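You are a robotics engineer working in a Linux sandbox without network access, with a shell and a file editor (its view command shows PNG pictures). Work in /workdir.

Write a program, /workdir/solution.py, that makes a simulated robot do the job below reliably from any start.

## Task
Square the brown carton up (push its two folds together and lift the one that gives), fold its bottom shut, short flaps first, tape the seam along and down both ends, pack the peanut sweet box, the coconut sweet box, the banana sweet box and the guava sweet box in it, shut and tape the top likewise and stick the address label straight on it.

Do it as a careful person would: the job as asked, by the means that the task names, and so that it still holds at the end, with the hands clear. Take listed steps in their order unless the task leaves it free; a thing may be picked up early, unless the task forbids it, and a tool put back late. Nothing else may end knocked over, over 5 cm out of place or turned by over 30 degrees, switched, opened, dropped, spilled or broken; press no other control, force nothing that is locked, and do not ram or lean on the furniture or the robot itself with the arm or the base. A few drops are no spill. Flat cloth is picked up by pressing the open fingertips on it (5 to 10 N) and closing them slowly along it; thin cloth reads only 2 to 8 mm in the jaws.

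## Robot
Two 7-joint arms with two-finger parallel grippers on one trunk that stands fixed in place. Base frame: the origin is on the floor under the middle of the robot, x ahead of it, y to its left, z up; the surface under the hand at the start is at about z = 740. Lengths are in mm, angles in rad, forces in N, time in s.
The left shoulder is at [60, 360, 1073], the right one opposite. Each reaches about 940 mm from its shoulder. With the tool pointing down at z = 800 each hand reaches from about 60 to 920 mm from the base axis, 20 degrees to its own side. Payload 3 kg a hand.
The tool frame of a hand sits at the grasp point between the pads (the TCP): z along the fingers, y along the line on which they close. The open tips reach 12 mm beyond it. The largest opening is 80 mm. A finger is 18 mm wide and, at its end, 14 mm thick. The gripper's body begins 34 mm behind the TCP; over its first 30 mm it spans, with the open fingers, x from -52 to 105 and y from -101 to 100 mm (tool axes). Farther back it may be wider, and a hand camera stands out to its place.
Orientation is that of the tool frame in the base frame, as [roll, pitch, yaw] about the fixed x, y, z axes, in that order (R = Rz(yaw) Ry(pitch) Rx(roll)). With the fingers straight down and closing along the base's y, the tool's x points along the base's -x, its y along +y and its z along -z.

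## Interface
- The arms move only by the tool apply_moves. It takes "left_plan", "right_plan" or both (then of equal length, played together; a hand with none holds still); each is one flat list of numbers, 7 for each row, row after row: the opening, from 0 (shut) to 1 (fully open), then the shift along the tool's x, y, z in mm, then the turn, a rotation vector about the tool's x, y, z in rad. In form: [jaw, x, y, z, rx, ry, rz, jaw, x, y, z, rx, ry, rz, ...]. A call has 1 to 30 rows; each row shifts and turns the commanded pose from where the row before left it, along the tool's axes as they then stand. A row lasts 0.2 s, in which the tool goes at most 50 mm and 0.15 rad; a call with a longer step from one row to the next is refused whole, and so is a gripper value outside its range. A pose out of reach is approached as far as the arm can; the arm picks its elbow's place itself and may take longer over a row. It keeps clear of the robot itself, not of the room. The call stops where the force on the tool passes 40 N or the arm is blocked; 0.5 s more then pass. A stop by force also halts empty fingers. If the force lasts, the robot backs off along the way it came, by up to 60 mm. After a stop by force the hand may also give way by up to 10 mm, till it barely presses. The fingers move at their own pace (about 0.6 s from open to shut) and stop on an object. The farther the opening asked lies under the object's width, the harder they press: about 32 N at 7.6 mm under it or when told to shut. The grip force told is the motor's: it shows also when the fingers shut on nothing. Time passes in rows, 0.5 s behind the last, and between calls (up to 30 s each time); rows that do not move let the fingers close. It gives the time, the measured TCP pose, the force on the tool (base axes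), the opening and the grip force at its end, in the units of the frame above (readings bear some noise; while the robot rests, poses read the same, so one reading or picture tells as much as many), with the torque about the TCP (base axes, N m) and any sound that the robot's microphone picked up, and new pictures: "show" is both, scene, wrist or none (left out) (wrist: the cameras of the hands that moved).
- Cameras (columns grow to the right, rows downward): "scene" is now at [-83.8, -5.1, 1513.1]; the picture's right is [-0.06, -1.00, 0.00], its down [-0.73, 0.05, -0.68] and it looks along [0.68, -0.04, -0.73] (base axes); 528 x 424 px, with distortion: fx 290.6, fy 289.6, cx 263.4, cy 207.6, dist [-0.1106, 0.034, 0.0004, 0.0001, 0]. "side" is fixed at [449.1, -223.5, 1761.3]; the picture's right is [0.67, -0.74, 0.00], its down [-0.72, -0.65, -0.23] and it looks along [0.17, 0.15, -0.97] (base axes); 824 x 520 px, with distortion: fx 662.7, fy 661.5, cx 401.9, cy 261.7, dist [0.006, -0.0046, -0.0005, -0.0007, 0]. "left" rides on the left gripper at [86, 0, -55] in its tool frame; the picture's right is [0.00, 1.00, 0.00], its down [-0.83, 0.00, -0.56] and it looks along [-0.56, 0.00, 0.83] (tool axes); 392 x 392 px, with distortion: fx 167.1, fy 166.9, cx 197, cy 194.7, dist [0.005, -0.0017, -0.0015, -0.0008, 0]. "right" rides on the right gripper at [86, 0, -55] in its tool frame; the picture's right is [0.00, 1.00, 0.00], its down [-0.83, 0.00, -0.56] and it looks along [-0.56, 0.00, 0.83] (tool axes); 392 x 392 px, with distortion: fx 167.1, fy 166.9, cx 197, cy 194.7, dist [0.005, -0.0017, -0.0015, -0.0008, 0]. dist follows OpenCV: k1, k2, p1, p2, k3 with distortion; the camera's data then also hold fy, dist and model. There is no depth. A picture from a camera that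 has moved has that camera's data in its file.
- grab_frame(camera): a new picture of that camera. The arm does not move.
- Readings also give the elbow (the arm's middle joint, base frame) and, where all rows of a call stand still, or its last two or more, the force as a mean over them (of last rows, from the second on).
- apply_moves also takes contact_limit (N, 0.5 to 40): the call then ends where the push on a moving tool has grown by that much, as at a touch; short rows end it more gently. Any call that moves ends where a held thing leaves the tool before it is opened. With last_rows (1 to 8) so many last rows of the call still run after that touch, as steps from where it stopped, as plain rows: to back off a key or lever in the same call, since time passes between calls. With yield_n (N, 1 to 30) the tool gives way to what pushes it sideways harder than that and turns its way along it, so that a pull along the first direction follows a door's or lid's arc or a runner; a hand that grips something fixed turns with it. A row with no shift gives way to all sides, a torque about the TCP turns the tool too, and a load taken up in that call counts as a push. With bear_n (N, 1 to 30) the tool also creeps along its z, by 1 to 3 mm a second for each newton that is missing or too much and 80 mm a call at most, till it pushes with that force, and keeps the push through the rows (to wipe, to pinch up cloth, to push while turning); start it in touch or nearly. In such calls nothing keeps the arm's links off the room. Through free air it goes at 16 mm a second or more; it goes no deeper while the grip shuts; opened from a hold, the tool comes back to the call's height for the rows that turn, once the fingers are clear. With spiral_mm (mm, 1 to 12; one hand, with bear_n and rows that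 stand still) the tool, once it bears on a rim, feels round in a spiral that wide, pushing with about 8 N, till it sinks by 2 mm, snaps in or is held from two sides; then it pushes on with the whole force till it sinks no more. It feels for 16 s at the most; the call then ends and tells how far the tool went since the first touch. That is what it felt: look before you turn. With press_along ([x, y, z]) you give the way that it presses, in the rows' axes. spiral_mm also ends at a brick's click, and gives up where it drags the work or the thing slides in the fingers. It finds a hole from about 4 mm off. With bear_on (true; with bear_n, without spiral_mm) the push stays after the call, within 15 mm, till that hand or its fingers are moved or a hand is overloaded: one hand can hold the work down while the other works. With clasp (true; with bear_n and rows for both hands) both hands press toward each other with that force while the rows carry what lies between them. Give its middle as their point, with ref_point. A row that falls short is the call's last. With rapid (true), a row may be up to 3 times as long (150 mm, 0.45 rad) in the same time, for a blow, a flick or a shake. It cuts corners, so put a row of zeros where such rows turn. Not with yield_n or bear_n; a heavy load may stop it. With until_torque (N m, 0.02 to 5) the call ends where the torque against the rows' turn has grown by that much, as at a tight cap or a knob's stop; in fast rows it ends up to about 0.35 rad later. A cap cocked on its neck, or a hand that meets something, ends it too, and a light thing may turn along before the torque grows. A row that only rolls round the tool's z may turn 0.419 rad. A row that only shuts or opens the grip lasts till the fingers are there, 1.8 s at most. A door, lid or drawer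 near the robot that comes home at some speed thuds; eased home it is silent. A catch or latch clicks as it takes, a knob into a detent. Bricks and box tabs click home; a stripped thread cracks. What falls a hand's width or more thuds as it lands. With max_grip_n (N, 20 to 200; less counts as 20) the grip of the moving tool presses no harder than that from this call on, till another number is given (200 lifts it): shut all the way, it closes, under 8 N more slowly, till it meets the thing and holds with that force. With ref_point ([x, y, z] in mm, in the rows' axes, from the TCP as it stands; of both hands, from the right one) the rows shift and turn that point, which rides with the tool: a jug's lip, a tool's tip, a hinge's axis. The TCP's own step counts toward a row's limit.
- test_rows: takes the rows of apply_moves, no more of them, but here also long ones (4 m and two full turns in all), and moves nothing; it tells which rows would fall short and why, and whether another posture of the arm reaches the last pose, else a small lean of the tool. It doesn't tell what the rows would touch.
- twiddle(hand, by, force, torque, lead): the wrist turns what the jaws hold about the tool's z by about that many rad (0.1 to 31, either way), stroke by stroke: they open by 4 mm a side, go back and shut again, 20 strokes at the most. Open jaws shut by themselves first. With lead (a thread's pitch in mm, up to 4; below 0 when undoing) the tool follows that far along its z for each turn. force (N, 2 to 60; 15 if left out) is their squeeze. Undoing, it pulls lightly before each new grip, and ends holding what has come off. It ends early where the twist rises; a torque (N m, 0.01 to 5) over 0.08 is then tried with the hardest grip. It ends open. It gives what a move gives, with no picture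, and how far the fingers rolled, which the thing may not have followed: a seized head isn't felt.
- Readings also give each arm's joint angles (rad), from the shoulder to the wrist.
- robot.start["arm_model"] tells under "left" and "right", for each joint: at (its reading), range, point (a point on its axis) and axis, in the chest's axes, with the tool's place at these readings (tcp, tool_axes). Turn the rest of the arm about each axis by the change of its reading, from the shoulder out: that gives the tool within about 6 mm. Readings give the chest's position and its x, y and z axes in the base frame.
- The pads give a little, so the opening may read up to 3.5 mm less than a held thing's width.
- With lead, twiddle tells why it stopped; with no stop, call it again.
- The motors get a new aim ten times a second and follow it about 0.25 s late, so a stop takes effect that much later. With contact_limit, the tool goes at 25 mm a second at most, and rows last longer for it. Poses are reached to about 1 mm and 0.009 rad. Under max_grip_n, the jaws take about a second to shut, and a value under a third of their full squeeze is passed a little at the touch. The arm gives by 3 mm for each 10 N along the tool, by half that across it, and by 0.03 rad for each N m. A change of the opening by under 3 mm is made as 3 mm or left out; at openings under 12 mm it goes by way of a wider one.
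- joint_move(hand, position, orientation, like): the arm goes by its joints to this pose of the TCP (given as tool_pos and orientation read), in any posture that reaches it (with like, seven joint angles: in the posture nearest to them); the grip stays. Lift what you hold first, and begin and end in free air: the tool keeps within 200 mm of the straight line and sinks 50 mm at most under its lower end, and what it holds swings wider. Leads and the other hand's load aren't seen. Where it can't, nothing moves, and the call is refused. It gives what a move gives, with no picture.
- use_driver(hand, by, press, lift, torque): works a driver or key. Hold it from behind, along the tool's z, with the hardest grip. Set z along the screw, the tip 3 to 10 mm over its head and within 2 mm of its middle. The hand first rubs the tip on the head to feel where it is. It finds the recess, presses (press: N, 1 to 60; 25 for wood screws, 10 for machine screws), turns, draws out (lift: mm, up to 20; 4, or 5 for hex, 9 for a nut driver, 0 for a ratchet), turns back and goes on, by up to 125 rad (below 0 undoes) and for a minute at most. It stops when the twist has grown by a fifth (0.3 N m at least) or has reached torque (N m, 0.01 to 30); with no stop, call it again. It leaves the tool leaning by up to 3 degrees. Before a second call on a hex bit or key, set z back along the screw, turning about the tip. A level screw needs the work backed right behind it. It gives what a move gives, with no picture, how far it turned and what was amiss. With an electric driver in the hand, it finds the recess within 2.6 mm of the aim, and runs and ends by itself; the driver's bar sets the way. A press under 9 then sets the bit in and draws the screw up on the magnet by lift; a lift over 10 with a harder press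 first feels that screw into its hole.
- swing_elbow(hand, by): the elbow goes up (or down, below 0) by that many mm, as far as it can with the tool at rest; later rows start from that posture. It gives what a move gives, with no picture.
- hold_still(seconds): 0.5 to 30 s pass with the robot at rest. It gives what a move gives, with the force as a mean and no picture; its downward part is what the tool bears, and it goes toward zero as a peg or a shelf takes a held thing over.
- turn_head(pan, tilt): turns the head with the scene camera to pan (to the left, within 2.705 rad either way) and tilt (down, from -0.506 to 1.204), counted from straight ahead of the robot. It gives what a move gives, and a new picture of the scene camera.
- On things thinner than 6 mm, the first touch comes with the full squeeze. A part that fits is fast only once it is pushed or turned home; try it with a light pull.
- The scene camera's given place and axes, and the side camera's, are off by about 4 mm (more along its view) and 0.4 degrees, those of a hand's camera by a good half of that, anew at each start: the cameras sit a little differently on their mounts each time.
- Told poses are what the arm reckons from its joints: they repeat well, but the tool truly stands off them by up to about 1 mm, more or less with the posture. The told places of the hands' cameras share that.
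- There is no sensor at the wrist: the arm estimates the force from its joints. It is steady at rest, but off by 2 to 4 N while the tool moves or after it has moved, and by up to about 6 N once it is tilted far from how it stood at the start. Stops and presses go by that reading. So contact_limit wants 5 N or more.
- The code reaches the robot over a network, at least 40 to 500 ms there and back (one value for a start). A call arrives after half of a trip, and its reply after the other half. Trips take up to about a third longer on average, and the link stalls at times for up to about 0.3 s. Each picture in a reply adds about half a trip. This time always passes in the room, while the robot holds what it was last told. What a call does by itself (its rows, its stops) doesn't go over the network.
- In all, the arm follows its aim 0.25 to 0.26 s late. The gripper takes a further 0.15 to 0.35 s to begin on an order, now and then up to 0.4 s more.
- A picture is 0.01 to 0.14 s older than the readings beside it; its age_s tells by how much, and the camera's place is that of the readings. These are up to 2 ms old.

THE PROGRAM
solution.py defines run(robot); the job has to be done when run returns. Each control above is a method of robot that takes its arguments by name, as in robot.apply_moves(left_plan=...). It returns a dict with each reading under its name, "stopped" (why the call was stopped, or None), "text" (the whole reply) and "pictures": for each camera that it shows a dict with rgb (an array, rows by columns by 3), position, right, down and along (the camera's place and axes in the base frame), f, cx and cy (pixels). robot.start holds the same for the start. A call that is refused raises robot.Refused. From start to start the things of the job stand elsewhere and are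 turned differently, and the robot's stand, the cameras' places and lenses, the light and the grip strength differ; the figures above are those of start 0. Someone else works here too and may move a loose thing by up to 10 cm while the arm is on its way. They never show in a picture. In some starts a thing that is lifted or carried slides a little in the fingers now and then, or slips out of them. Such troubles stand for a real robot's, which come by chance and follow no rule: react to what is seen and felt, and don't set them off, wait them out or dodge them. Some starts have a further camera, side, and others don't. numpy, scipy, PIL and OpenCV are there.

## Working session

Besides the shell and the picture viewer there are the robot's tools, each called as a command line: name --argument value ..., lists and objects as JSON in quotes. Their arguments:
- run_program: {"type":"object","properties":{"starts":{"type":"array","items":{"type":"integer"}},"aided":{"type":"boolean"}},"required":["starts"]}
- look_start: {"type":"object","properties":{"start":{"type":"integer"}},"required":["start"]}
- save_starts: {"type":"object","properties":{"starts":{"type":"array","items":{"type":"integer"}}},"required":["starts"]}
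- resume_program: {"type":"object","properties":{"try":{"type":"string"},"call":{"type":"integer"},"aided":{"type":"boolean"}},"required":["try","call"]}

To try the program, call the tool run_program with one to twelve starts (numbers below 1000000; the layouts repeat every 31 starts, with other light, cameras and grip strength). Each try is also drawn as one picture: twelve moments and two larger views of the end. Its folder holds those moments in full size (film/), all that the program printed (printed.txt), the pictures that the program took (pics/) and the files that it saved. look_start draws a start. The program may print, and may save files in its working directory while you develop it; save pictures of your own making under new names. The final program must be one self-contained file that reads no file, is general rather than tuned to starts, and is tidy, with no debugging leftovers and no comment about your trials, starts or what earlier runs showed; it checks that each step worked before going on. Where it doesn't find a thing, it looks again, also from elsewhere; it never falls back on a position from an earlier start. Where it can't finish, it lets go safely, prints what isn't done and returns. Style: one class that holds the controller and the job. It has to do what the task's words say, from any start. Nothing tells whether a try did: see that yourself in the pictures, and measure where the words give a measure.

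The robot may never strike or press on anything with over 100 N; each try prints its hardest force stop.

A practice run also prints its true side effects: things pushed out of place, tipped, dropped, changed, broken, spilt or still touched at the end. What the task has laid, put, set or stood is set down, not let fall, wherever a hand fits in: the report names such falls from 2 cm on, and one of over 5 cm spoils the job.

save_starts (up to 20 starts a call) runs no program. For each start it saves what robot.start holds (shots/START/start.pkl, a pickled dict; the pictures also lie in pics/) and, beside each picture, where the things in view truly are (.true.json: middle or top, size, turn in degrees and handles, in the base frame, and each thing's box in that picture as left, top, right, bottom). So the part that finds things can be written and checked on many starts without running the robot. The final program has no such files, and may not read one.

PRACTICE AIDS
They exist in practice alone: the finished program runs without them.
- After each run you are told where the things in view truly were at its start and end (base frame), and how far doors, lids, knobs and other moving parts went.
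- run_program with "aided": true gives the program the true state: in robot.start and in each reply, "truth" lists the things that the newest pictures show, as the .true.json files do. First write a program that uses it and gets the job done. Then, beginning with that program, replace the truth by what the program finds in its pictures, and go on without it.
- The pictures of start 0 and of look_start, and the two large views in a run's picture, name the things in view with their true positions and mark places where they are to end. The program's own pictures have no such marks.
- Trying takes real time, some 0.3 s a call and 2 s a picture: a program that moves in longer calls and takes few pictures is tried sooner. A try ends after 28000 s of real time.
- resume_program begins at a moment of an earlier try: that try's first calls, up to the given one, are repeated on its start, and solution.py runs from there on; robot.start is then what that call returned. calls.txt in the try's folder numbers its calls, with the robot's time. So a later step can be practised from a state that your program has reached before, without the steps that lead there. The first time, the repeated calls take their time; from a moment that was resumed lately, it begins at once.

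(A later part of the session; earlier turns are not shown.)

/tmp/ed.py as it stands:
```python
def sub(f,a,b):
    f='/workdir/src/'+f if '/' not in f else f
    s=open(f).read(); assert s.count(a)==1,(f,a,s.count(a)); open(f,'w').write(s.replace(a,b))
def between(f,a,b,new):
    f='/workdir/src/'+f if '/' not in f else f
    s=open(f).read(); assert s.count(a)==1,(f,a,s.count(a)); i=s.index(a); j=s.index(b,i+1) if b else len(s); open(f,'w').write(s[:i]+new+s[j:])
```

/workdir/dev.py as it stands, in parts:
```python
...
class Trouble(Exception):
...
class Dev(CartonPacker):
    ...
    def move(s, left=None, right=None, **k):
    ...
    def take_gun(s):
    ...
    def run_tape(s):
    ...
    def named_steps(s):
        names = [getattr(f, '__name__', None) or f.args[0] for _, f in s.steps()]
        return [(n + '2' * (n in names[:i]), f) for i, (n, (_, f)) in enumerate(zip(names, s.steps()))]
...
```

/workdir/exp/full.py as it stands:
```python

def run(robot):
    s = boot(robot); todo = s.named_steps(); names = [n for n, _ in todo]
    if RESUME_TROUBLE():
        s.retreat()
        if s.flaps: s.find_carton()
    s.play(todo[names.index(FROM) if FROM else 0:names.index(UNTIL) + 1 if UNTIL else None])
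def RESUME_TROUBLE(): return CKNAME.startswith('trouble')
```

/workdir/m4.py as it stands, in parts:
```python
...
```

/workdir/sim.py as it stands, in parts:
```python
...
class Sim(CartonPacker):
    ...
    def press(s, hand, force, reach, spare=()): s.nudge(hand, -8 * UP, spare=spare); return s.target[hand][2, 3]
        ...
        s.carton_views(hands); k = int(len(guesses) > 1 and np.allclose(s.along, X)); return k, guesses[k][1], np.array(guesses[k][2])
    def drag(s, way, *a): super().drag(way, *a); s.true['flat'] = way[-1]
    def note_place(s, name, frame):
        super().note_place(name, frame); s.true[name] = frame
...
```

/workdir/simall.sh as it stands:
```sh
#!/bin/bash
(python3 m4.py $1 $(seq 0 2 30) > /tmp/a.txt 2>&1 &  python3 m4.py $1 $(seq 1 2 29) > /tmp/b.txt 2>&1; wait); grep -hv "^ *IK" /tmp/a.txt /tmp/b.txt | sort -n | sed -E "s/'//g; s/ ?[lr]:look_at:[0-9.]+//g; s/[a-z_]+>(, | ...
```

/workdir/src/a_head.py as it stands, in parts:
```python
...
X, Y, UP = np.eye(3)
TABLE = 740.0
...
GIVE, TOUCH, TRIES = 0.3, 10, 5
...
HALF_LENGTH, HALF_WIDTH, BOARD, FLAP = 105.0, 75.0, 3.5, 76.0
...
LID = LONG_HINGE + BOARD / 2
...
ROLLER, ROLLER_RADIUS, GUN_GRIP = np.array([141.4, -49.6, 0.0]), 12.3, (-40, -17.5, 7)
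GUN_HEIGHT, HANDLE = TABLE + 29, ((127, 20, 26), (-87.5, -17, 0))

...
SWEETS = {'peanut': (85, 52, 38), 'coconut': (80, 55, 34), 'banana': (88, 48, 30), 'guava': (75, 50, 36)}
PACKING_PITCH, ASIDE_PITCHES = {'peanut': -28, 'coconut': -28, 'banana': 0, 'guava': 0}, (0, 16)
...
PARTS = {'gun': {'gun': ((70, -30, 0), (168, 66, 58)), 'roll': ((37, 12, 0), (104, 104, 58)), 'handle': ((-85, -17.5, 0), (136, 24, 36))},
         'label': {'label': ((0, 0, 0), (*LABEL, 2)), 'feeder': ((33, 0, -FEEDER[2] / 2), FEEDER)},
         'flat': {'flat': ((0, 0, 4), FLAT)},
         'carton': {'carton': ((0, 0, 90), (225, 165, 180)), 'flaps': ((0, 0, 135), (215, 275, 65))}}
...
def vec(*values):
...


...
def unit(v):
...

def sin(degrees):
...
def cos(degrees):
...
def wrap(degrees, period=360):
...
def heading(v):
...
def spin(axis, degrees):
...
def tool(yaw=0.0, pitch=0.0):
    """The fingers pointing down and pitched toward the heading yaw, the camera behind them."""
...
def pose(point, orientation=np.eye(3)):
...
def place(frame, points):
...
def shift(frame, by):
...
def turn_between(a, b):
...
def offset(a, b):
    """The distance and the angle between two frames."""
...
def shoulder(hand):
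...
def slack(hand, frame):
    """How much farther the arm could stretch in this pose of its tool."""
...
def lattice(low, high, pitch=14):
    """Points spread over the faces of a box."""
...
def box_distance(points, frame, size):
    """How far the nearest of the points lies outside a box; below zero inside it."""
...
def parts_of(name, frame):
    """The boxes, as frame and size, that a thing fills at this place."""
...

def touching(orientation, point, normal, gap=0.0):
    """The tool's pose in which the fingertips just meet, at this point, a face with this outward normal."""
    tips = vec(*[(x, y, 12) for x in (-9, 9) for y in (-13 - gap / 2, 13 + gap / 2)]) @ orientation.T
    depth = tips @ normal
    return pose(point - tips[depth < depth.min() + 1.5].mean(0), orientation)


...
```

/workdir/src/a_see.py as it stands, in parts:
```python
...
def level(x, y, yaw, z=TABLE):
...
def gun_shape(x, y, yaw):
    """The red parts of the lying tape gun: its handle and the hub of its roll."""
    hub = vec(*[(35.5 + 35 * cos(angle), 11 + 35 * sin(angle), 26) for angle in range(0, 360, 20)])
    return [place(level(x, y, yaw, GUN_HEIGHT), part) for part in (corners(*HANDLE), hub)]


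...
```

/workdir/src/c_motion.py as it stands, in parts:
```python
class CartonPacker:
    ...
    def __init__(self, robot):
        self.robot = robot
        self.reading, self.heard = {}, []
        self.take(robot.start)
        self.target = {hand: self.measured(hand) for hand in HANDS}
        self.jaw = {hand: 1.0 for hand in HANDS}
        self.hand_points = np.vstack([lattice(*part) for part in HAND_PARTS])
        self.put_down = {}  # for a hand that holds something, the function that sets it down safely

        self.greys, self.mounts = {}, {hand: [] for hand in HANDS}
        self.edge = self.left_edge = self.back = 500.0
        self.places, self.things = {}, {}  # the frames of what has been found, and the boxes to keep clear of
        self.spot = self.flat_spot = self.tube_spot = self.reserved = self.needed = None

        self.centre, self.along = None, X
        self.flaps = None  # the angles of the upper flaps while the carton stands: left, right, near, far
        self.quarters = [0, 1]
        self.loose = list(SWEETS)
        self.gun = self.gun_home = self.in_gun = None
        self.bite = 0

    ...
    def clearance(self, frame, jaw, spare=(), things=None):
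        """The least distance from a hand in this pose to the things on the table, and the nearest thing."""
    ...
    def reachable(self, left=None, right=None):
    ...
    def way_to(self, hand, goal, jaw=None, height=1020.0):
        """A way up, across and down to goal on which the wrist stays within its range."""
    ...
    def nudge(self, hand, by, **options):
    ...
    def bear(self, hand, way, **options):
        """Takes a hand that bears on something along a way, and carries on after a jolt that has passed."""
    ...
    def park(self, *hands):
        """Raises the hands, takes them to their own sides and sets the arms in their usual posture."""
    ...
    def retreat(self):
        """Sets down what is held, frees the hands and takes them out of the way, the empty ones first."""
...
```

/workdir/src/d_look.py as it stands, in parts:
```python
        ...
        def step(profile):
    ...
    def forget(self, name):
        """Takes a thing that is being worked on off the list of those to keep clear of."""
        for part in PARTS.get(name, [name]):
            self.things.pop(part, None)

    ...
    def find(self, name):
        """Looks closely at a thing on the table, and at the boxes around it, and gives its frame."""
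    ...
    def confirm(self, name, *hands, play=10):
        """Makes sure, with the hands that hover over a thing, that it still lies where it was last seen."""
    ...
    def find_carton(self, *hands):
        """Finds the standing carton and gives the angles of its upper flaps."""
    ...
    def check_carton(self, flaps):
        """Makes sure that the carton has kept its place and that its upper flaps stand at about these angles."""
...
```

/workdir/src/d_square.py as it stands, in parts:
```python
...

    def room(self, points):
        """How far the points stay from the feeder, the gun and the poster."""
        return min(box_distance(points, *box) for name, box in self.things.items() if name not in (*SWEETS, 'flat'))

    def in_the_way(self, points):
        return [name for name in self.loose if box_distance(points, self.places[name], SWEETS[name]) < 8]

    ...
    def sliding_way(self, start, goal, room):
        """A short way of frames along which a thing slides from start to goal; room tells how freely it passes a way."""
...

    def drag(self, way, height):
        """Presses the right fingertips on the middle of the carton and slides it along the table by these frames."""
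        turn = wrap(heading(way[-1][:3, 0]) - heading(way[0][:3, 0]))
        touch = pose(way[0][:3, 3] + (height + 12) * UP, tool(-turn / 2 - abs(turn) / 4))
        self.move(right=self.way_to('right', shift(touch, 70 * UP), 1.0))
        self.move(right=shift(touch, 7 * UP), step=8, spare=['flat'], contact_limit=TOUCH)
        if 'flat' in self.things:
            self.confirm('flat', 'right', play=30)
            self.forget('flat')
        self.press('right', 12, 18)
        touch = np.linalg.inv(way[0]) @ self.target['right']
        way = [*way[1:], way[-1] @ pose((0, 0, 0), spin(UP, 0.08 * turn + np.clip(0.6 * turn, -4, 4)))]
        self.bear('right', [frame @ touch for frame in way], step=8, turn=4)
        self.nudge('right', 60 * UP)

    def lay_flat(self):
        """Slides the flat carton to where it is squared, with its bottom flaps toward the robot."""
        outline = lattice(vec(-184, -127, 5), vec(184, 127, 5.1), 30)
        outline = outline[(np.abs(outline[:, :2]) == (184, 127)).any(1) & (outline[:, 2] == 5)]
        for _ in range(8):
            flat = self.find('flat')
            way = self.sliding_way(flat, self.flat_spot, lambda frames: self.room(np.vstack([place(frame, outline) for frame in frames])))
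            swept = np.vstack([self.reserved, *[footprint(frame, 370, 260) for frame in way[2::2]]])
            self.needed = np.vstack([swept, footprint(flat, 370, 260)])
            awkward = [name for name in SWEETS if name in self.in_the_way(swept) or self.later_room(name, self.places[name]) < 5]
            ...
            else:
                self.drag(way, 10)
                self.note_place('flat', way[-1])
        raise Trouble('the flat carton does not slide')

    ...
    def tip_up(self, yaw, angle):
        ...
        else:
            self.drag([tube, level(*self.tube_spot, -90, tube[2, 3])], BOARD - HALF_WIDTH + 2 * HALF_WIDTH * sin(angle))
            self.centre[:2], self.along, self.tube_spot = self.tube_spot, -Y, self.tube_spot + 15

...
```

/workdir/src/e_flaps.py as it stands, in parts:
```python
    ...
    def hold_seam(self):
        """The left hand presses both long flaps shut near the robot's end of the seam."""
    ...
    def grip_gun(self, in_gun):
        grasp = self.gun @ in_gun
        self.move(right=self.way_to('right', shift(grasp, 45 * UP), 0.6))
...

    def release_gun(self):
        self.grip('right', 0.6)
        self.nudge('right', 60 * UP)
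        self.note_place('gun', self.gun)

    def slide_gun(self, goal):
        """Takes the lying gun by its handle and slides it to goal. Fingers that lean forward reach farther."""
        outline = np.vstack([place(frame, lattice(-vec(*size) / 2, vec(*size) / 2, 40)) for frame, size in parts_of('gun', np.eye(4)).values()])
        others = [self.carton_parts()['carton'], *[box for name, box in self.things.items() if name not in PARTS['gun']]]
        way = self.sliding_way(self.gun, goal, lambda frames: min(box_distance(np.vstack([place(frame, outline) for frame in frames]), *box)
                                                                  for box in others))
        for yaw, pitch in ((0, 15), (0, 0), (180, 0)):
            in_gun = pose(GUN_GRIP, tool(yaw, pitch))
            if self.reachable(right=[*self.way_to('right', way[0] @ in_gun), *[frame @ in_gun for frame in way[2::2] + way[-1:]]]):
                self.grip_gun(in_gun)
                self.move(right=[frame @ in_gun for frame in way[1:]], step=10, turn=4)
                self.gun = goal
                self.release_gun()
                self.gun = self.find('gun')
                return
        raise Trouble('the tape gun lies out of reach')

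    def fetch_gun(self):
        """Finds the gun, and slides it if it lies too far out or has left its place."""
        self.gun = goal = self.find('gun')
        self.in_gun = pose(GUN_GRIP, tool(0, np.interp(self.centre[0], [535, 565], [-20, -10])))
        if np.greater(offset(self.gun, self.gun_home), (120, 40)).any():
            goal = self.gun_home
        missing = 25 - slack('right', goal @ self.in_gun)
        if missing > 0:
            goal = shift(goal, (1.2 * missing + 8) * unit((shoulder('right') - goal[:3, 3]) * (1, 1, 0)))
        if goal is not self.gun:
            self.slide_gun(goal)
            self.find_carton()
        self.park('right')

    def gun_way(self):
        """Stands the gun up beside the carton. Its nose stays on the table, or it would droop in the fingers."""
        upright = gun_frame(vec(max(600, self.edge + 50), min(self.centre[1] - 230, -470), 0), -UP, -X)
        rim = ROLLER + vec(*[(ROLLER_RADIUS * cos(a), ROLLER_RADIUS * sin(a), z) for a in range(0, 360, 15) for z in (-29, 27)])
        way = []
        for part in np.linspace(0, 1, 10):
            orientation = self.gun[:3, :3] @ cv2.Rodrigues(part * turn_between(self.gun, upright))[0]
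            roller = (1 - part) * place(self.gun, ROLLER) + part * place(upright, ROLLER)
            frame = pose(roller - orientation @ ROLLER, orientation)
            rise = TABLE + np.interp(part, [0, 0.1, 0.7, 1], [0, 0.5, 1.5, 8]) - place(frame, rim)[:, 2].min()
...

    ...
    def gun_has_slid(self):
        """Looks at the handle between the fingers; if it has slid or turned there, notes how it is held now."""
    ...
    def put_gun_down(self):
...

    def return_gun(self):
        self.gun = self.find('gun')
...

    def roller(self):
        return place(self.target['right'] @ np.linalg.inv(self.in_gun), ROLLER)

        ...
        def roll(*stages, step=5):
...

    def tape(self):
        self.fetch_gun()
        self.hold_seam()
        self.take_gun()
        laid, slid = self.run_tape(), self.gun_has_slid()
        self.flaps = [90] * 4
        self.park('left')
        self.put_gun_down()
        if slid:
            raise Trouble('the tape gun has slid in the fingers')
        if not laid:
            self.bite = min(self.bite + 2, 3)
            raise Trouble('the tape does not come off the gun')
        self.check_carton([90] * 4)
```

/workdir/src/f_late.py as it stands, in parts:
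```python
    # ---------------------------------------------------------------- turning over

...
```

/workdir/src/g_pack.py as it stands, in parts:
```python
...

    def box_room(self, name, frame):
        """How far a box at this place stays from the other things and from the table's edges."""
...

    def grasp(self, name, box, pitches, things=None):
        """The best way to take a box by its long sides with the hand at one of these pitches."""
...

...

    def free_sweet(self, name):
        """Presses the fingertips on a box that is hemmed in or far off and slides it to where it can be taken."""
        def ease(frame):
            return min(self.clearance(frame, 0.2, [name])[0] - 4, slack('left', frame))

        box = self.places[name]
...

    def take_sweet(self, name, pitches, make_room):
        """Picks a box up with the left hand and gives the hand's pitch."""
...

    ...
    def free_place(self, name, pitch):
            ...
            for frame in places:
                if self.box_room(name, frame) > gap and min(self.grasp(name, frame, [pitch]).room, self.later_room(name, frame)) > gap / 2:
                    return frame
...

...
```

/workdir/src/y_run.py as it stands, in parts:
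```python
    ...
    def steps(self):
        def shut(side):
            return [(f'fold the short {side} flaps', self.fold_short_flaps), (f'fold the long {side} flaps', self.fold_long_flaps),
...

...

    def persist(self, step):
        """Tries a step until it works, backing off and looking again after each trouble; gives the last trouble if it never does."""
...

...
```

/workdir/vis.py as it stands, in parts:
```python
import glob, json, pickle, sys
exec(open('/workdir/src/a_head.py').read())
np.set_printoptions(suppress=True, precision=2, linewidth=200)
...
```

```bash
cd /workdir && cat > /tmp/e1.py <<'E'
exec(open('/tmp/ed.py').read())
sub('a_head.py',"def touching(",'''def outline_of(name, pitch=20):
    """Points on the faces of a thing, in its own frame."""
    return np.vstack([place(frame, lattice(-vec(*size) / 2, vec(*size) / 2, pitch)) for frame, size in parts_of(name, np.eye(4)).values()])


def sweep(frames, points):
    return np.vstack([place(frame, points) for frame in frames])


def names_of(name):
    return list(PARTS.get(name, [name]))


def touching(''')
sub('d_look.py',"for part in PARTS.get(name, [name]):","for part in names_of(name):")
between('d_square.py',"    def room(self, points):","    def in_the_way",'''    def room(self, points, spare=(*SWEETS, 'flat')):
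        """How far the points stay from the things on the table, but for those named in spare."""
        return min(box_distance(points, *box) for name, box in self.things.items() if name not in spare)

    def room_for(self, name, frame):
        """How far a thing at this place stays from the others and from the table's edges."""
        return min(frame[0, 3] - self.edge - 10, self.left_edge - frame[1, 3] - 15, self.room(place(frame, outline_of(name)), names_of(name)))

''')
between('d_square.py',"    def drag(self","    def lay_flat",'''    def drag(self, hand, name, way, touch, jaw, force):
        """Presses the fingertips on a thing, in the pose touch, and slides it along the table by the frames of way."""
        self.move(**{hand: self.way_to(hand, shift(touch, 60 * UP), jaw)})
        self.move(**{hand: shift(touch, 7 * UP)}, step=8, spare=names_of(name), contact_limit=TOUCH)
        if name in self.things:
            self.confirm(name, hand, play=10 if name in SWEETS else 30)
        self.press(hand, force, 18, names_of(name))
        touch = np.linalg.inv(way[0]) @ self.target[hand]
        self.bear(hand, [frame @ touch for frame in way[1:]], step=8, turn=4, spare=names_of(name))
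        self.nudge(hand, 80 * UP, spare=names_of(name))
        if name in self.things:
            self.note_place(name, way[-1])

    def drag_carton(self, name, way, height):
        """Drags the flat carton or the lying tube. It lags behind the fingers, so they turn a little farther."""
        turn = wrap(heading(way[-1][:3, 0]) - heading(way[0][:3, 0]))
        touch = pose(way[0][:3, 3] + (height + 12) * UP, tool(-turn / 2 - abs(turn) / 4))
        self.drag('right', name, [*way, way[-1] @ pose((0, 0, 0), spin(UP, 0.08 * turn + np.clip(0.6 * turn, -4, 4)))], touch, 1.0, 12)

    def pull_clear(self, hand, name, top, grasp_room):
        """Presses on the point top of a thing that is hemmed in or far off and slides it to where grasp_room is enough."""
        def ease(frame):
            return min(self.clearance(frame, 0.2, names_of(name))[0] - 4, slack(hand, frame))

        thing, outward = self.places[name], heading(top - shoulder(hand))
        touch = max((touching(tool(outward + turn, pitch), top - back * spin(UP, outward) @ X, UP, 16)
                     for back in (0, 14) for pitch in (0, 10) for turn in (0, -30, 30, -60, 60, -90, 90)), key=lambda frame: min(ease(frame), 10))
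        room, free = self.room_for(name, thing) - 1, ease(touch) - 1
        for margin, distance, direction in product((10, 6), range(20, 200, 15), range(0, 360, 12)):
            stages = np.linspace(0, distance * spin(UP, direction) @ X, distance // 12 + 1)
            if (all(self.room_for(name, shift(thing, by)) > min(room, margin - 4) and ease(shift(touch, by)) > min(free, margin - 6)
                    for by in stages[::-1]) and grasp_room(shift(thing, stages[-1])) > margin):
                return self.drag(hand, name, [shift(thing, by) for by in stages], touch, 0.2, 7 if name in SWEETS else 12)
        raise Trouble(f'there is no room to take the {name}')

''')
sub('d_square.py',"""            way = self.sliding_way(flat, self.flat_spot, lambda frames: self.room(np.vstack([place(frame, outline) for frame in frames])))""","""            way = self.sliding_way(flat, self.flat_spot, lambda frames: self.room(sweep(frames, outline)))""")
sub('d_square.py',"""                self.drag(way, 10)
                self.note_place('flat', way[-1])
""","""                self.drag_carton('flat', way, 10)
""")
sub('d_square.py',"self.drag([tube, level(*self.tube_spot, -90, tube[2, 3])], BOARD - HALF_WIDTH + 2 * HALF_WIDTH * sin(angle))",
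 "way = self.sliding_way(tube, level(*self.tube_spot, -90, tube[2, 3]), lambda frames: 15)\n            self.drag_carton('tube', way, BOARD - HALF_WIDTH + 2 * HALF_WIDTH * sin(angle))")
between('g_pack.py',"    def box_room","    def grasp(","")
between('g_pack.py',"    def free_sweet","    def take_sweet",'''    def free_sweet(self, name):
        top = place(self.places[name], SWEETS[name][2] / 2 * UP)
        self.pull_clear('left', name, top, lambda box: self.grasp(name, box, ASIDE_PITCHES).room)

''')
sub('g_pack.py',"self.box_room(name, frame) > gap","self.room_for(name, frame) > gap")
between('e_flaps.py',"    def slide_gun","    def gun_way",'''    def slide_gun(self, goal):
        """Slides the lying gun toward goal by its handle; where no hand fits there, first pulls it clear by its roll."""
        gun, grips = self.places['gun'], [pose((x, *GUN_GRIP[1:]), tool(yaw, pitch))
                                          for x in (GUN_GRIP[0], -110) for yaw, pitch in ((0, 15), (0, 0), (180, 0))]

        def room(frames, grip):
            return self.room(sweep(frames, np.vstack([outline_of('gun', 40), place(grip, self.hand_points[::4])])), PARTS['gun'])

        def grasp_room(frame, grip):
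            return min(room([frame, shift(frame, 80 * UP), shift(frame, 160 * UP)], grip), slack('right', frame @ grip) + 30)

        for grip in grips:
            if grasp_room(gun, grip) > 5:
                way = self.sliding_way(gun, goal, partial(room, grip=grip))
                if room(way, grip) > 3 and self.reachable(right=self.way_to('right', gun @ grip) + [frame @ grip for frame in way[1:]]):
                    self.grip_gun(grip)
                    self.move(right=[frame @ grip for frame in way[1:]], step=10, turn=4)
                    return self.release_gun(goal)
        best = max(grasp_room(gun, grip) for grip in grips)
        self.pull_clear('right', 'gun', place(gun, HUB), lambda frame: max(grasp_room(frame, grip) for grip in grips) - max(best, 0) - 20)

    def bring_gun(self, goal, play):
        """Sees to it that the gun lies at goal, within this distance and angle, wherever it has come to lie."""
        self.things['carton'] = (level(*self.centre[:2], heading(self.along)), (225, 165, 2 * (self.centre[2] + LID + 60 - TABLE)))
        try:
            for attempt in range(6):
                if np.less(offset(self.find('gun'), goal), play).all():
                    return self.find_carton() if attempt else None
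                self.slide_gun(goal)
            raise Trouble('the tape gun does not slide')
        finally:
            self.forget('carton')

    def fetch_gun(self):
        """Makes sure that the gun lies about at its place, and near enough to be taken."""
        self.in_gun = pose(GUN_GRIP, tool(0, np.interp(self.centre[0], [535, 565], [-20, -10])))
        self.bring_gun(self.gun_home, (120, 40))
        gun = self.places['gun']
        missing = 25 - slack('right', gun @ self.in_gun)
        if missing > 0:
            self.bring_gun(shift(gun, (1.2 * missing + 12) * unit((shoulder('right') - gun[:3, 3]) * (1, 1, 0))), (8, 10))
        self.park('right')

    def return_gun(self, play):
        self.bring_gun(self.gun_home, play)
        self.park('right')

''')
between('e_flaps.py',"    def return_gun(self):","    def roller","")
sub('e_flaps.py',"grasp = self.gun @ in_gun","grasp = self.places['gun'] @ in_gun")
sub('e_flaps.py',"""    def release_gun(self):""","""    def release_gun(self, place_now):""".replace('place_now','gun'))
sub('e_flaps.py',"self.note_place('gun', self.gun)","self.note_place('gun', gun)")
sub('e_flaps.py',"        self.release_gun()\n","        self.release_gun(self.places['gun'])\n")
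s=open('/workdir/src/e_flaps.py').read()
s=s.replace("""        way = []
        for part in np.linspace(0, 1, 10):""","""        gun, way = self.places['gun'], []
        for part in np.linspace(0, 1, 10):""").replace("self.gun[:3, :3] @","gun[:3, :3] @").replace("turn_between(self.gun,","turn_between(gun,").replace("place(self.gun, ROLLER)","place(gun, ROLLER)")
open('/workdir/src/e_flaps.py','w').write(s)
between('e_flaps.py',"    def tape(self):","    # ---------------------------------------------------------------- turning",'''    def tape(self):
        """Tapes the seam. Once the strip lies, a mishap with the gun is left to the next step."""
        self.fetch_gun()
        self.hold_seam()
        self.take_gun()
        laid, slid = self.run_tape(), self.gun_has_slid()
        self.flaps = [90] * 4
        try:
            self.park('left')
            self.put_gun_down()
        except Trouble:
            self.retreat()
        if slid:
            raise Trouble('the tape gun has slid in the fingers')
        if not laid:
            self.bite = min(self.bite + 2, 3)
            raise Trouble('the tape does not come off the gun')
        self.check_carton([90] * 4)

''')
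sub('c_motion.py',"self.gun = self.gun_home = self.in_gun = None","self.gun_home = self.in_gun = None")
sub('a_head.py',"GUN_HEIGHT, HANDLE = TABLE + 29, ((127, 20, 26), (-87.5, -17, 0))","GUN_HEIGHT, HUB, HANDLE = TABLE + 29, (35.5, 11, 27), ((127, 20, 26), (-87.5, -17, 0))")
sub('a_see.py',"hub = vec(*[(35.5 + 35 * cos(angle), 11 + 35 * sin(angle), 26) for angle in range(0, 360, 20)])","hub = HUB + vec(*[(35 * cos(angle), 35 * sin(angle), -1) for angle in range(0, 360, 20)])")
between('y_run.py',"        def shut(side):","    def persist",'''        def shut(side, play):
            return [(f'fold the short {side} flaps', self.fold_short_flaps), (f'fold the long {side} flaps', self.fold_long_flaps),
                    (f'tape the {side}', self.tape), ('put the tape gun back', partial(self.return_gun, play))]

        return [('find the things', self.survey), ('square the carton up', self.square_up), ('stand it up', self.stand_up),
                ('spread the bottom flaps', self.spread_flaps), *shut('bottom', (120, 40)),
                ('turn the carton over', self.turn_over), ('spread the top flaps', self.spread_flaps),
                *[(f'pack the {name} sweet box', partial(self.pack, name)) for name in SWEETS], *shut('top', (20, 10)),
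                ('lay the label on', self.lay_label), ('press the label on', self.press_label)]

''')
sub('/workdir/dev.py',"getattr(f, '__name__', None) or f.args[0] for","getattr(f, '__name__', None) or (f.args[0] if f.func.__name__ == 'pack' else f.func.__name__) for")
sub('/workdir/sim.py',"    def drag(s, way, *a): super().drag(way, *a); s.true['flat'] = way[-1]\n","    def drag_carton(s, name, way, *a): super().drag_carton(name, way, *a); s.true['flat'] = way[-1]\n")
E
python3 /tmp/e1.py; grep -n "self.gun\b" src/*.py; ./simall.sh 22 | grep -E "FAIL|Error|gun|File"; FROM=tape UNTIL=return_gun ./mk exp/full.py 098_start88 trouble1
```

```text
src/c_motion.py:23:        self.gun = self.gun_home = self.in_gun = None
  File "/workdir/m4.py", line 9, in <module>
  File "/workdir/m4.py", line 9, in <module>
  File "<string>", line 185, in parts_of
  File "<string>", line 185, in parts_of
  File "<string>", line 28, in recognise
  File "<string>", line 28, in recognise
  File "<string>", line 33, in note_place
  File "<string>", line 33, in note_place
  File "<string>", line 36, in tried
  File "<string>", line 36, in tried
  File "<string>", line 674, in note_place
  File "<string>", line 674, in note_place
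  File "<string>", line 727, in find
  File "<string>", line 727, in find
  File "<string>", line 901, in lay_flat
  File "<string>", line 901, in lay_flat
  File "<string>", line 944, in square_up
  File "<string>", line 944, in square_up
numpy._core._exceptions._UFuncNoLoopError: ufunc matmul did not contain a loop with signature matching types (dtype(<U1), dtype(float64)) -> None
numpy._core._exceptions._UFuncNoLoopError: ufunc matmul did not contain a loop with signature matching types (dtype(<U1), dtype(float64)) -> None
try 098_start88 call 435 ['435 557.5 s apply_moves\n']Traceback (most recent call last):
  File "/tmp/e1.py", line 134, in <module>
    between('e_flaps.py',"    def tape(self):","    # ---------------------------------------------------------------- turning",'''    def tape(self):
    ~~~~~~~^^^^^^^^^^^^^^^^^^^^^^^^^^^^^^^^^^^^^^^^^^^^^^^^^^^^^^^^^^^^^^^^^^^^^^^^^^^^^^^^^^^^^^^^^^^^^^^^^^^^^^^^^^^^^^^^^^^^^^^^^^^^^^^^^^^^^^^^^^^
            """Tapes the seam. Once the strip lies, a mishap with the gun is left to the next step."""
            ^^^^^^^^^^^^^^^^^^^^^^^^^^^^^^^^^^^^^^^^^^^^^^^^^^^^^^^^^^^^^^^^^^^^^^^^^^^^^^^^^^^^^^^^^^
    ...<16 lines>...
    
    
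    ''')
    ^^^^
  File "<string>", line 6, in between
ValueError: substring not found
```

```bash
cd /workdir && python3 - <<'E'
s=open('/tmp/e1.py').read()
i=s.index('''between('e_flaps.py',"    def tape(self):"''')
s="exec(open('/tmp/ed.py').read())\n"+s[i:].replace('"    # ---------------------------------------------------------------- turning"','None',1)
exec(s)
E
grep -n "self.gun\b" src/*.py; ./simall.sh 22 | grep -E "FAIL|Error|gun|File"; FROM=tape UNTIL=return_gun ./mk exp/full.py 098_start88 trouble1
```

```text
9 [ 639. -200.] [ 639. -105.] room 20 [pe, ba, gun, gun] [] 10s
13 [ 602. -300.] [ 557. -210.] room 34 [pe, gu, ~gu, gun, gun] [] 14s
try 098_start88 call 435 ['435 557.5 s apply_moves\n']
```

resume_program --try "098_start88" --call 435 --aided true

```text
start 88: the program ran to its end; ended at 931 s after 374 calls; force stops 0; side effects: none; picture: runs/099_start88/film.png
truly, at the start (base frame, mm): brown carton middle [409.0, -249.0, 742.0], turned -101.0 degrees; peanut sweet box middle [334.0, 4.0, 759.0], turned 135.0 degrees; brown carton inside top [365.0, -241.0, 818.0], turned -101.0 degrees; coconut sweet box middle [362.0, 251.0, 757.0], turned 3.0 degrees; banana sweet box middle [500.0, -29.0, 755.0], turned -153.0 degrees; guava sweet box middle [402.0, 109.0, 758.0], turned 1.0 degrees; address label middle [634.0, -29.0, 815.0], turned -72.0 degrees; brown carton back top flap middle [469.0, -413.0, 751.0], turned to 0.0 degrees (shut 90.0, open 0.0); label feeder middle [665.0, -18.0, 777.0], turned -72.0 degrees; brown carton front top flap middle [496.0, -265.0, 742.0], turned to 0.0 degrees (shut 90.0, open 0.0); brown carton left top flap middle [498.0, -235.0, 748.0], turned to 0.0 degrees (shut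 90.0, open 0.0); brown carton back wall middle [381.0, -396.0, 751.0], turned to 178.0 degrees (shut 90.0, open 0.0); brown carton left wall middle [415.0, -219.0, 748.0], turned to 2.0 degrees (shut 90.0, open 0.0); red tape gun middle [542.0, -594.0, 769.0], turned -1.0 degrees; brown carton back bottom flap middle [294.0, -380.0, 751.0], turned to 0.0 degrees (shut 90.0, open 0.0); brown carton front bottom flap middle [322.0, -233.0, 742.0], turned to 0.0 degrees (shut 90.0, open 0.0)
truly, at the end (base frame, mm): brown carton middle [488.0, -177.0, 866.0], turned 180.0 degrees; peanut sweet box middle [516.0, 152.0, 759.0], turned 135.0 degrees; brown carton inside top [487.0, -254.0, 911.0], turned 180.0 degrees; coconut sweet box middle [362.0, 251.0, 757.0], turned 3.0 degrees; banana sweet box middle [641.0, 125.0, 755.0], turned 90.0 degrees; guava sweet box middle [402.0, 109.0, 758.0], turned 1.0 degrees; address label middle [634.0, -29.0, 815.0], turned -72.0 degrees; brown carton back bottom flap middle [486.0, -301.0, 941.0], turned to 52.0 degrees (shut 90.0, open 0.0); brown carton back wall middle [486.0, -331.0, 866.0], turned to 90.2 degrees (shut 90.0, open 0.0); brown carton right bottom flap middle [418.0, -254.0, 915.0], turned to 87.2 degrees (shut 90.0, open 0.0); brown carton left bottom flap middle [555.0, -255.0, 915.0], turned to 87.2 degrees (shut 90.0, open 0.0); brown carton front bottom flap middle [487.0, -207.0, 941.0], turned to 52.0 degrees (shut 90.0, open 0.0); brown carton right wall middle [380.0, -253.0, 866.0], turned to 89.8 degrees (shut 90.0, open 0.0); brown carton back top flap middle [486.0, -330.0, 778.0], turned to 1.0 degrees (shut 90.0, open 0.0); red tape gun middle [620.0, -536.0, 789.0], turned 179.0 degrees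; brown carton left wall middle [594.0, -255.0, 866.0], turned to 89.8 degrees (shut 90.0, open 0.0)
truly, parts that move: brown carton back top flap turns from 90 (shut) to 0 (open) degrees: 0 at the start, 0 to 1.6 on the way, 1 at the end; brown carton front top flap turns from 90 (shut) to 0 (open) degrees: 0 at the start, 0 to 1.3 on the way, 1.3 at the end; brown carton left top flap turns from 90 (shut) to 0 (open) degrees: 0 at the start, 0 to 0 on the way, 0 at the end; brown carton back wall turns from 90 (shut) to 0 (open) degrees: 178 at the start, 90.1 to 178 on the way, 90.2 at the end; brown carton left wall turns from 90 (shut) to 0 (open) degrees: 2 at the start, 2 to 89.9 on the way, 89.8 at the end; brown carton back bottom flap turns from 90 (shut) to 0 (open) degrees: 0 at the start, 0 to 90.3 on the way, 52 at the end; brown carton front bottom flap turns from 90 (shut) to 0 (open) degrees: 0 at the start, 0 to 90.3 on the way, 52 at the end; brown carton right bottom flap turns from 90 (shut) to 0 (open) degrees: 87 at the start, 87 to 90 on the way, 87.2 at the end
[ #447  stopped in row 3 (right hand): the held thing left the tool] [tape #507 search:716 not found: gun] [tape #578 search:716 not found: gun] [tape #650 search:716 not found: gun] [tape #721 search:716 not found: gun] [tape #793 search:716 not found: gun] FAILED tape
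```

```bash
cd /workdir && d=$(ls -d runs/* | tail -1); cat $d/out.txt | cut -c1-170; grep run_tape $d/moves.txt | cut -c1-150; FROM=return_gun UNTIL=return_gun ./mk exp/full.py 093_start65 trouble3
```

```text
TROUBLE 447 <lambda>:548<retreat:551 stopped in row 3 (right hand): the held thing left the tool
    left [ 427.5 -255.1 1000.7] [0.909, 0.545, 0.195, 1.513, -0.304, 1.023, 1.22]
    right [ 637.6 -535.3  982.3] [-0.749, 1.004, 0.141, 1.347, 1.279, 2.204, 0.86]
  MOVED red tape gun [ 570. -530.  836.]@568.5 -> [ 620. -536.  789.]@572.7 yaw 179.0 tilt 90
  #456 fit_carton:773<fit_carton:1666 card [ 488.1 -256.6    0.1   54.9   55.9   95.4   88.8] 0.89
      err [ 1.1 -2.6  0.8] 0.6 th=90 kB=52 kt=1 fB=52 ft=1 lB=87 rB=87
STEP tape call 456 t 582
  #459 see gun False -0.13 [ 541.7 -594.8] -1.4 err [-78.3 -58.8] -0.4
  #463 see gun False -0.32 [ 541.7 -594.8] -1.4 err [-78.3 -58.8] -0.4
  #465 see gun False -0.34 [ 541.7 -594.8] -1.4 err [-78.3 -58.8] -0.4
  #467 see gun False -0.37 [ 541.7 -594.8] -1.4 err [-78.3 -58.8] -0.4
  #472 see gun False -0.46 [ 541.7 -594.8] -1.4 err [-78.3 -58.8] -0.4
  #477 see gun False -0.28 [ 541.7 -594.8] -1.4 err [-78.3 -58.8] -0.4
  #482 see gun False -1.00 [ 541.7 -594.8] -1.4 err [-78.3 -58.8] -0.4
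  #487 see gun False 0.00 [ 541.7 -594.8] -1.4 err [-78.3 -58.8] -0.4
  #492 see gun False 0.89 [ 541.7 -594.8] -1.4 err [-78.3 -58.8] -0.4
  #497 see gun False -0.14 [ 541.7 -594.8] -1.4 err [-78.3 -58.8] -0.4
  #502 see gun False -0.31 [ 541.7 -594.8] -1.4 err [-78.3 -58.8] -0.4
  #507 see gun False -0.11 [ 541.7 -594.8] -1.4 err [-78.3 -58.8] -0.4
TROUBLE 507 search:716<find:728 not found: gun
    left [ 429.9  339.9 1060.2] [-0.017, -0.541, 0.068, 2.63, 0.04, 1.054, 0.023]
    right [ 429.8 -460.4 1059.6] [-0.269, -0.494, 0.003, 2.597, 0.0, 1.04, -0.265]
  #527 fit_carton:773<fit_carton:1666 card [ 488.3 -255.9   -0.1   55.3   55.4   91.5   85.1] 0.89
      err [ 1.3 -1.9  0.8] 0.5 th=90 kB=52 kt=1 fB=52 ft=1 lB=87 rB=87
  #530 see gun False -0.14 [ 541.7 -594.8] -1.4 err [-78.3 -58.8] -0.4
  #534 see gun False -0.45 [ 541.7 -594.8] -1.4 err [-78.3 -58.8] -0.4
  #536 see gun False -0.37 [ 541.7 -594.8] -1.4 err [-78.3 -58.8] -0.4
  #538 see gun False -0.31 [ 541.7 -594.8] -1.4 err [-78.3 -58.8] -0.4
  #543 see gun False -0.46 [ 541.7 -594.8] -1.4 err [-78.3 -58.8] -0.4
  #548 see gun False -0.27 [ 541.7 -594.8] -1.4 err [-78.3 -58.8] -0.4
  #553 see gun False -0.80 [ 541.7 -594.8] -1.4 err [-78.3 -58.8] -0.4
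  #558 see gun False 0.00 [ 541.7 -594.8] -1.4 err [-78.3 -58.8] -0.4
  #563 see gun False 0.00 [ 541.7 -594.8] -1.4 err [-78.3 -58.8] -0.4
  #568 see gun False -0.15 [ 541.7 -594.8] -1.4 err [-78.3 -58.8] -0.4
  #573 see gun False -0.33 [ 541.7 -594.8] -1.4 err [-78.3 -58.8] -0.4
  #578 see gun False -0.13 [ 541.7 -594.8] -1.4 err [-78.3 -58.8] -0.4
TROUBLE 578 search:716<find:728 not found: gun
    left [ 429.7  339.7 1060.4] [-0.086, -0.543, 0.133, 2.628, 0.077, 1.058, -0.009]
    right [ 429.6 -460.2 1058.8] [-0.094, -0.501, -0.161, 2.599, -0.093, 1.04, -0.194]
  #598 fit_carton:773<fit_carton:1666 card [ 488.3 -255.9   -0.5   55.    54.8   93.    91.4] 0.89
      err [ 1.3 -1.9  0.8] 0.1 th=90 kB=52 kt=1 fB=52 ft=1 lB=87 rB=87
  #601 see gun False -0.14 [ 541.7 -594.8] -1.4 err [-78.3 -58.8] -0.4
  #605 see gun False -0.30 [ 541.7 -594.8] -1.4 err [-78.3 -58.8] -0.4
  #607 see gun False -0.44 [ 541.7 -594.8] -1.4 err [-78.3 -58.8] -0.4
  #609 see gun False -0.30 [ 541.7 -594.8] -1.4 err [-78.3 -58.8] -0.4
  #614 see gun False -0.44 [ 541.7 -594.8] -1.4 err [-78.3 -58.8] -0.4
  #619 see gun False -0.28 [ 541.7 -594.8] -1.4 err [-78.3 -58.8] -0.4
  #624 see gun False -0.85 [ 541.7 -594.8] -1.4 err [-78.3 -58.8] -0.4
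  #629 see gun False 0.00 [ 541.7 -594.8] -1.4 err [-78.3 -58.8] -0.4
  #635 see gun False -0.01 [ 541.7 -594.8] -1.4 err [-78.3 -58.8] -0.4
  #640 see gun False -0.21 [ 541.7 -594.8] -1.4 err [-78.3 -58.8] -0.4
  #645 see gun False -0.34 [ 541.7 -594.8] -1.4 err [-78.3 -58.8] -0.4
  #650 see gun False -0.11 [ 541.7 -594.8] -1.4 err [-78.3 -58.8] -0.4
TROUBLE 650 search:716<find:728 not found: gun
    left [ 429.7  339.8 1060.9] [-0.129, -0.55, 0.175, 2.628, 0.103, 1.059, -0.031]
    right [ 429.6 -459.8 1060.3] [-0.276, -0.497, 0.012, 2.599, 0.003, 1.038, -0.269]
  #670 fit_carton:773<fit_carton:1666 card [ 488.3 -255.1   -0.6   56.1   55.3   95.6   80.4] 0.89
      err [ 1.3 -1.1  0.8] -0.1 th=90 kB=52 kt=1 fB=52 ft=1 lB=87 rB=87
  #673 see gun False -0.14 [ 541.7 -594.8] -1.4 err [-78.3 -58.8] -0.4
  #677 see gun False -0.41 [ 541.7 -594.8] -1.4 err [-78.3 -58.8] -0.4
  #679 see gun False -0.35 [ 541.7 -594.8] -1.4 err [-78.3 -58.8] -0.4
  #681 see gun False -0.30 [ 541.7 -594.8] -1.4 err [-78.3 -58.8] -0.4
  #686 see gun False -0.47 [ 541.7 -594.8] -1.4 err [-78.3 -58.8] -0.4
  #691 see gun False -0.25 [ 541.7 -594.8] -1.4 err [-78.3 -58.8] -0.4
  #696 see gun False -1.00 [ 541.7 -594.8] -1.4 err [-78.3 -58.8] -0.4
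  #701 see gun False 0.00 [ 541.7 -594.8] -1.4 err [-78.3 -58.8] -0.4
  #706 see gun False 0.80 [ 541.7 -594.8] -1.4 err [-78.3 -58.8] -0.4
  #711 see gun False -0.13 [ 541.7 -594.8] -1.4 err [-78.3 -58.8] -0.4
  #716 see gun False -0.30 [ 541.7 -594.8] -1.4 err [-78.3 -58.8] -0.4
  #721 see gun False -0.11 [ 541.7 -594.8] -1.4 err [-78.3 -58.8] -0.4
TROUBLE 721 search:716<find:728 not found: gun
    left [ 429.7  339.1 1061. ] [-0.182, -0.557, 0.225, 2.628, 0.131, 1.059, -0.052]
    right [ 429.6 -460.2 1059.3] [-0.099, -0.503, -0.157, 2.601, -0.086, 1.037, -0.197]
  #741 fit_carton:773<fit_carton:1666 card [ 488.3 -256.5   -0.3   55.9   56.    91.8   90.4] 0.89
      err [ 1.3 -2.5  0.8] 0.3 th=90 kB=52 kt=1 fB=52 ft=1 lB=87 rB=87
  #744 see gun False -0.14 [ 541.7 -594.8] -1.4 err [-78.3 -58.8] -0.4
  #748 see gun False -0.29 [ 541.7 -594.8] -1.4 err [-78.3 -58.8] -0.4
  #750 see gun False -0.35 [ 541.7 -594.8] -1.4 err [-78.3 -58.8] -0.4
  #752 see gun False -0.36 [ 541.7 -594.8] -1.4 err [-78.3 -58.8] -0.4
  #757 see gun False -0.46 [ 541.7 -594.8] -1.4 err [-78.3 -58.8] -0.4
  #762 see gun False -0.30 [ 541.7 -594.8] -1.4 err [-78.3 -58.8] -0.4
  #767 see gun False -0.81 [ 541.7 -594.8] -1.4 err [-78.3 -58.8] -0.4
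  #772 see gun False 0.00 [ 541.7 -594.8] -1.4 err [-78.3 -58.8] -0.4
  #778 see gun False 0.87 [ 541.7 -594.8] -1.4 err [-78.3 -58.8] -0.4
  #783 see gun False -0.21 [ 541.7 -594.8] -1.4 err [-78.3 -58.8] -0.4
  #788 see gun False -0.26 [ 541.7 -594.8] -1.4 err [-78.3 -58.8] -0.4
  #793 see gun False -0.11 [ 541.7 -594.8] -1.4 err [-78.3 -58.8] -0.4
TROUBLE 793 search:716<find:728 not found: gun
    left [ 429.7  339.7 1061.4] [-0.229, -0.559, 0.267, 2.623, 0.157, 1.072, -0.08]
    right [ 430.5 -460.3 1059.6] [-0.276, -0.494, 0.01, 2.597, 0.003, 1.037, -0.269]
[ #447  stopped in row 3 (right hand): the held thing left the tool] [tape #507 search:716 not found: gun] [tape #578 search:716 not found: gun] [tape #650 search:716 not
try 093_start65 call 479 ['479 705.9 s apply_moves\n']
```

resume_program --try "093_start65" --call 479 --aided true

```text
start 65: the program ran to its end; ended at 807 s after 69 calls; force stops 1, the hardest at 40 N; side effects: none; picture: runs/100_start65/film.png
truly, at the start (base frame, mm): brown carton middle [628.0, -229.0, 742.0], turned -79.0 degrees; peanut sweet box middle [624.0, -1.0, 759.0], turned -76.0 degrees; brown carton inside top [585.0, -238.0, 818.0], turned -79.0 degrees; coconut sweet box middle [586.0, 145.0, 757.0], turned 135.0 degrees; banana sweet box middle [730.0, -8.0, 755.0], turned 66.0 degrees; guava sweet box middle [714.0, 176.0, 758.0], turned 56.0 degrees; address label middle [839.0, 13.0, 815.0], turned -121.0 degrees; brown carton left bottom flap middle [539.0, -216.0, 748.0], turned to 0.0 degrees (shut 90.0, open 0.0); brown carton front bottom flap middle [541.0, -246.0, 742.0], turned to 0.0 degrees (shut 90.0, open 0.0); brown carton back bottom flap middle [570.0, -393.0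, 751.0], turned to 0.0 degrees (shut 90.0, open 0.0); brown carton left wall middle [623.0, -200.0, 748.0], turned to 2.0 degrees (shut 90.0, open 0.0); brown carton back wall middle [658.0, -376.0, 751.0], turned to 178.0 degrees (shut 90.0, open 0.0); brown carton left top flap middle [706.0, -183.0, 748.0], turned to 0.0 degrees (shut 90.0, open 0.0); brown carton front top flap middle [716.0, -212.0, 742.0], turned to 0.0 degrees (shut 90.0, open 0.0); label feeder middle [868.0, -4.0, 777.0], turned -121.0 degrees; brown carton back top flap middle [745.0, -359.0, 751.0], turned to 0.0 degrees (shut 90.0, open 0.0)
truly, at the end (base frame, mm): brown carton middle [583.0, -103.0, 866.0], turned -179.0 degrees; peanut sweet box middle [627.0, 250.0, 759.0], turned -45.0 degrees; brown carton inside top [584.0, -180.0, 911.0], turned -179.0 degrees; coconut sweet box middle [586.0, 145.0, 757.0], turned 135.0 degrees; banana sweet box middle [652.0, 51.0, 755.0], turned 45.0 degrees; guava sweet box middle [714.0, 176.0, 758.0], turned 56.0 degrees; address label middle [839.0, 13.0, 815.0], turned -121.0 degrees; brown carton front bottom flap middle [583.0, -141.0, 917.0], turned to 90.3 degrees (shut 90.0, open 0.0); brown carton right bottom flap middle [515.0, -181.0, 913.0], turned to 90.0 degrees (shut 90.0, open 0.0); brown carton back bottom flap middle [584.0, -218.0, 917.0], turned to 90.3 degrees (shut 90.0, open 0.0); brown carton back wall middle [585.0, -257.0, 866.0], turned to 90.2 degrees (shut 90.0, open 0.0); brown carton left bottom flap middle [652.0, -179.0, 913.0], turned to 90.0 degrees (shut 90.0, open 0.0); brown carton right wall middle [477.0, -181.0, 866.0], turned to 89.8 degrees (shut 90.0, open 0.0); brown carton left wall middle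 [691.0, -178.0, 866.0], turned to 89.8 degrees (shut 90.0, open 0.0); brown carton back top flap middle [585.0, -256.0, 778.0], turned to 1.1 degrees (shut 90.0, open 0.0); brown carton front top flap middle [583.0, -103.0, 778.0], turned to 0.8 degrees (shut 90.0, open 0.0)
truly, parts that move: brown carton left bottom flap turns from 90 (shut) to 0 (open) degrees: 0 at the start, 0 to 103.8 on the way, 90 at the end; brown carton front bottom flap turns from 90 (shut) to 0 (open) degrees: 0 at the start, -75.7 to 90.3 on the way, 90.3 at the end; brown carton back bottom flap turns from 90 (shut) to 0 (open) degrees: 0 at the start, -77.1 to 90.4 on the way, 90.3 at the end; brown carton left wall turns from 90 (shut) to 0 (open) degrees: 2 at the start, 2 to 135 on the way, 89.8 at the end; brown carton back wall turns from 90 (shut) to 0 (open) degrees: 178 at the start, 45 to 178 on the way, 90.2 at the end; brown carton left top flap turns from 90 (shut) to 0 (open) degrees: 0 at the start, 0 to 0 on the way, 0 at the end; brown carton front top flap turns from 90 (shut) to 0 (open) degrees: 0 at the start, 0 to 3.1 on the way, 0.8 at the end; brown carton back top flap turns from 90 (shut) to 0 (open) degrees: 0 at the start, 0 to 2.2 on the way, 1.1 at the end
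DONE
```

```bash
cd /workdir && d=$(ls -d runs/* | tail -1); cat $d/out.txt | cut -c1-170 | head -50
```

```text
  MOVED red tape gun [ 648. -373.  775.]@705.9 -> [ 640. -362.  769.]@707.5 yaw -170.0 tilt 0
  #499 fit_carton:773<fit_carton:1666 card [ 583.3 -181.4    0.8   89.1   95.4   88.7   86.4] 0.90
      err [-0.7 -1.7  0.7] -0.1 th=90 kB=90 kt=1 fB=90 ft=1 lB=90 lt=0 rB=90
STEP return_gun call 499 t 725
  #502 see gun False 0.00 [ 766.8 -650. ] 15.4 err [ 126.8 -288. ] 5.4
  #506 see gun False 0.39 [ 766.8 -650. ] 15.4 err [ 126.8 -288. ] 5.4
  #508 see gun False 0.22 [ 766.8 -650. ] 15.4 err [ 126.8 -288. ] 5.4
  #510 see gun True 0.52 [ 633.6 -359.3] -173.0 err [-6.4  2.7] -3.0
  #513 see gun True 0.94 [ 636.9 -361.5] -170.5 err [-3.1  0.5] -0.5
  #519 confirm:737<grip_gun:1136 gun [ 4.5 -1.   1. ] 0.87
  #522 confirm:737<grip_gun:1138 gun [4.4 0.7 0.3] 0.57
  MOVED red tape gun [ 639. -361.  769.]@762.2 -> [ 687. -474.  769.]@770.1 yaw 122.0 tilt 0
  MOVED red tape gun [ 687. -474.  769.]@770.1 -> [ 747. -618.  769.]@778.0 yaw 35.0 tilt 0
  MOVED red tape gun [ 747. -618.  769.]@778.0 -> [ 762. -651.  769.]@780.5 yaw 15.0 tilt 0
  #537 see gun True 0.94 [ 760.9 -652.1] 14.5 err [-1.1 -1.1] -0.5
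  #546 fit_carton:773<fit_carton:1666 card [ 583.5 -181.7    0.4  101.9  108.6  120.4  119.7] 0.90
      err [-0.5 -2.   0.7] -0.4 th=90 kB=90 kt=1 fB=90 ft=1 lB=90 rB=90 rt=0
DONE
```

```bash
cd /workdir && ./mk exp/full.py && cat > rep.sh <<'E'
#!/bin/bash
# rep.sh RUN : brief report of a batch
for d in /workdir/runs/$1_*; do echo "== ${d##*/} $(grep -h '^spots' $d/out.txt | cut -c1-60) $(grep -h '  tape' $d/out.txt | tr -d '\n') $(tail -1 $d/out.txt | grep -o -E 'DONE|FAILED.*')"; grep -h -E "TROUBLE|REFUSED" $d/out.txt | sed 's/stopped in row/row/; s/the force on the tool passed its limit/force/' | cut -c1-150 | head -${2:-4}; done
E
chmod +x rep.sh
```

```text
(no output)
```

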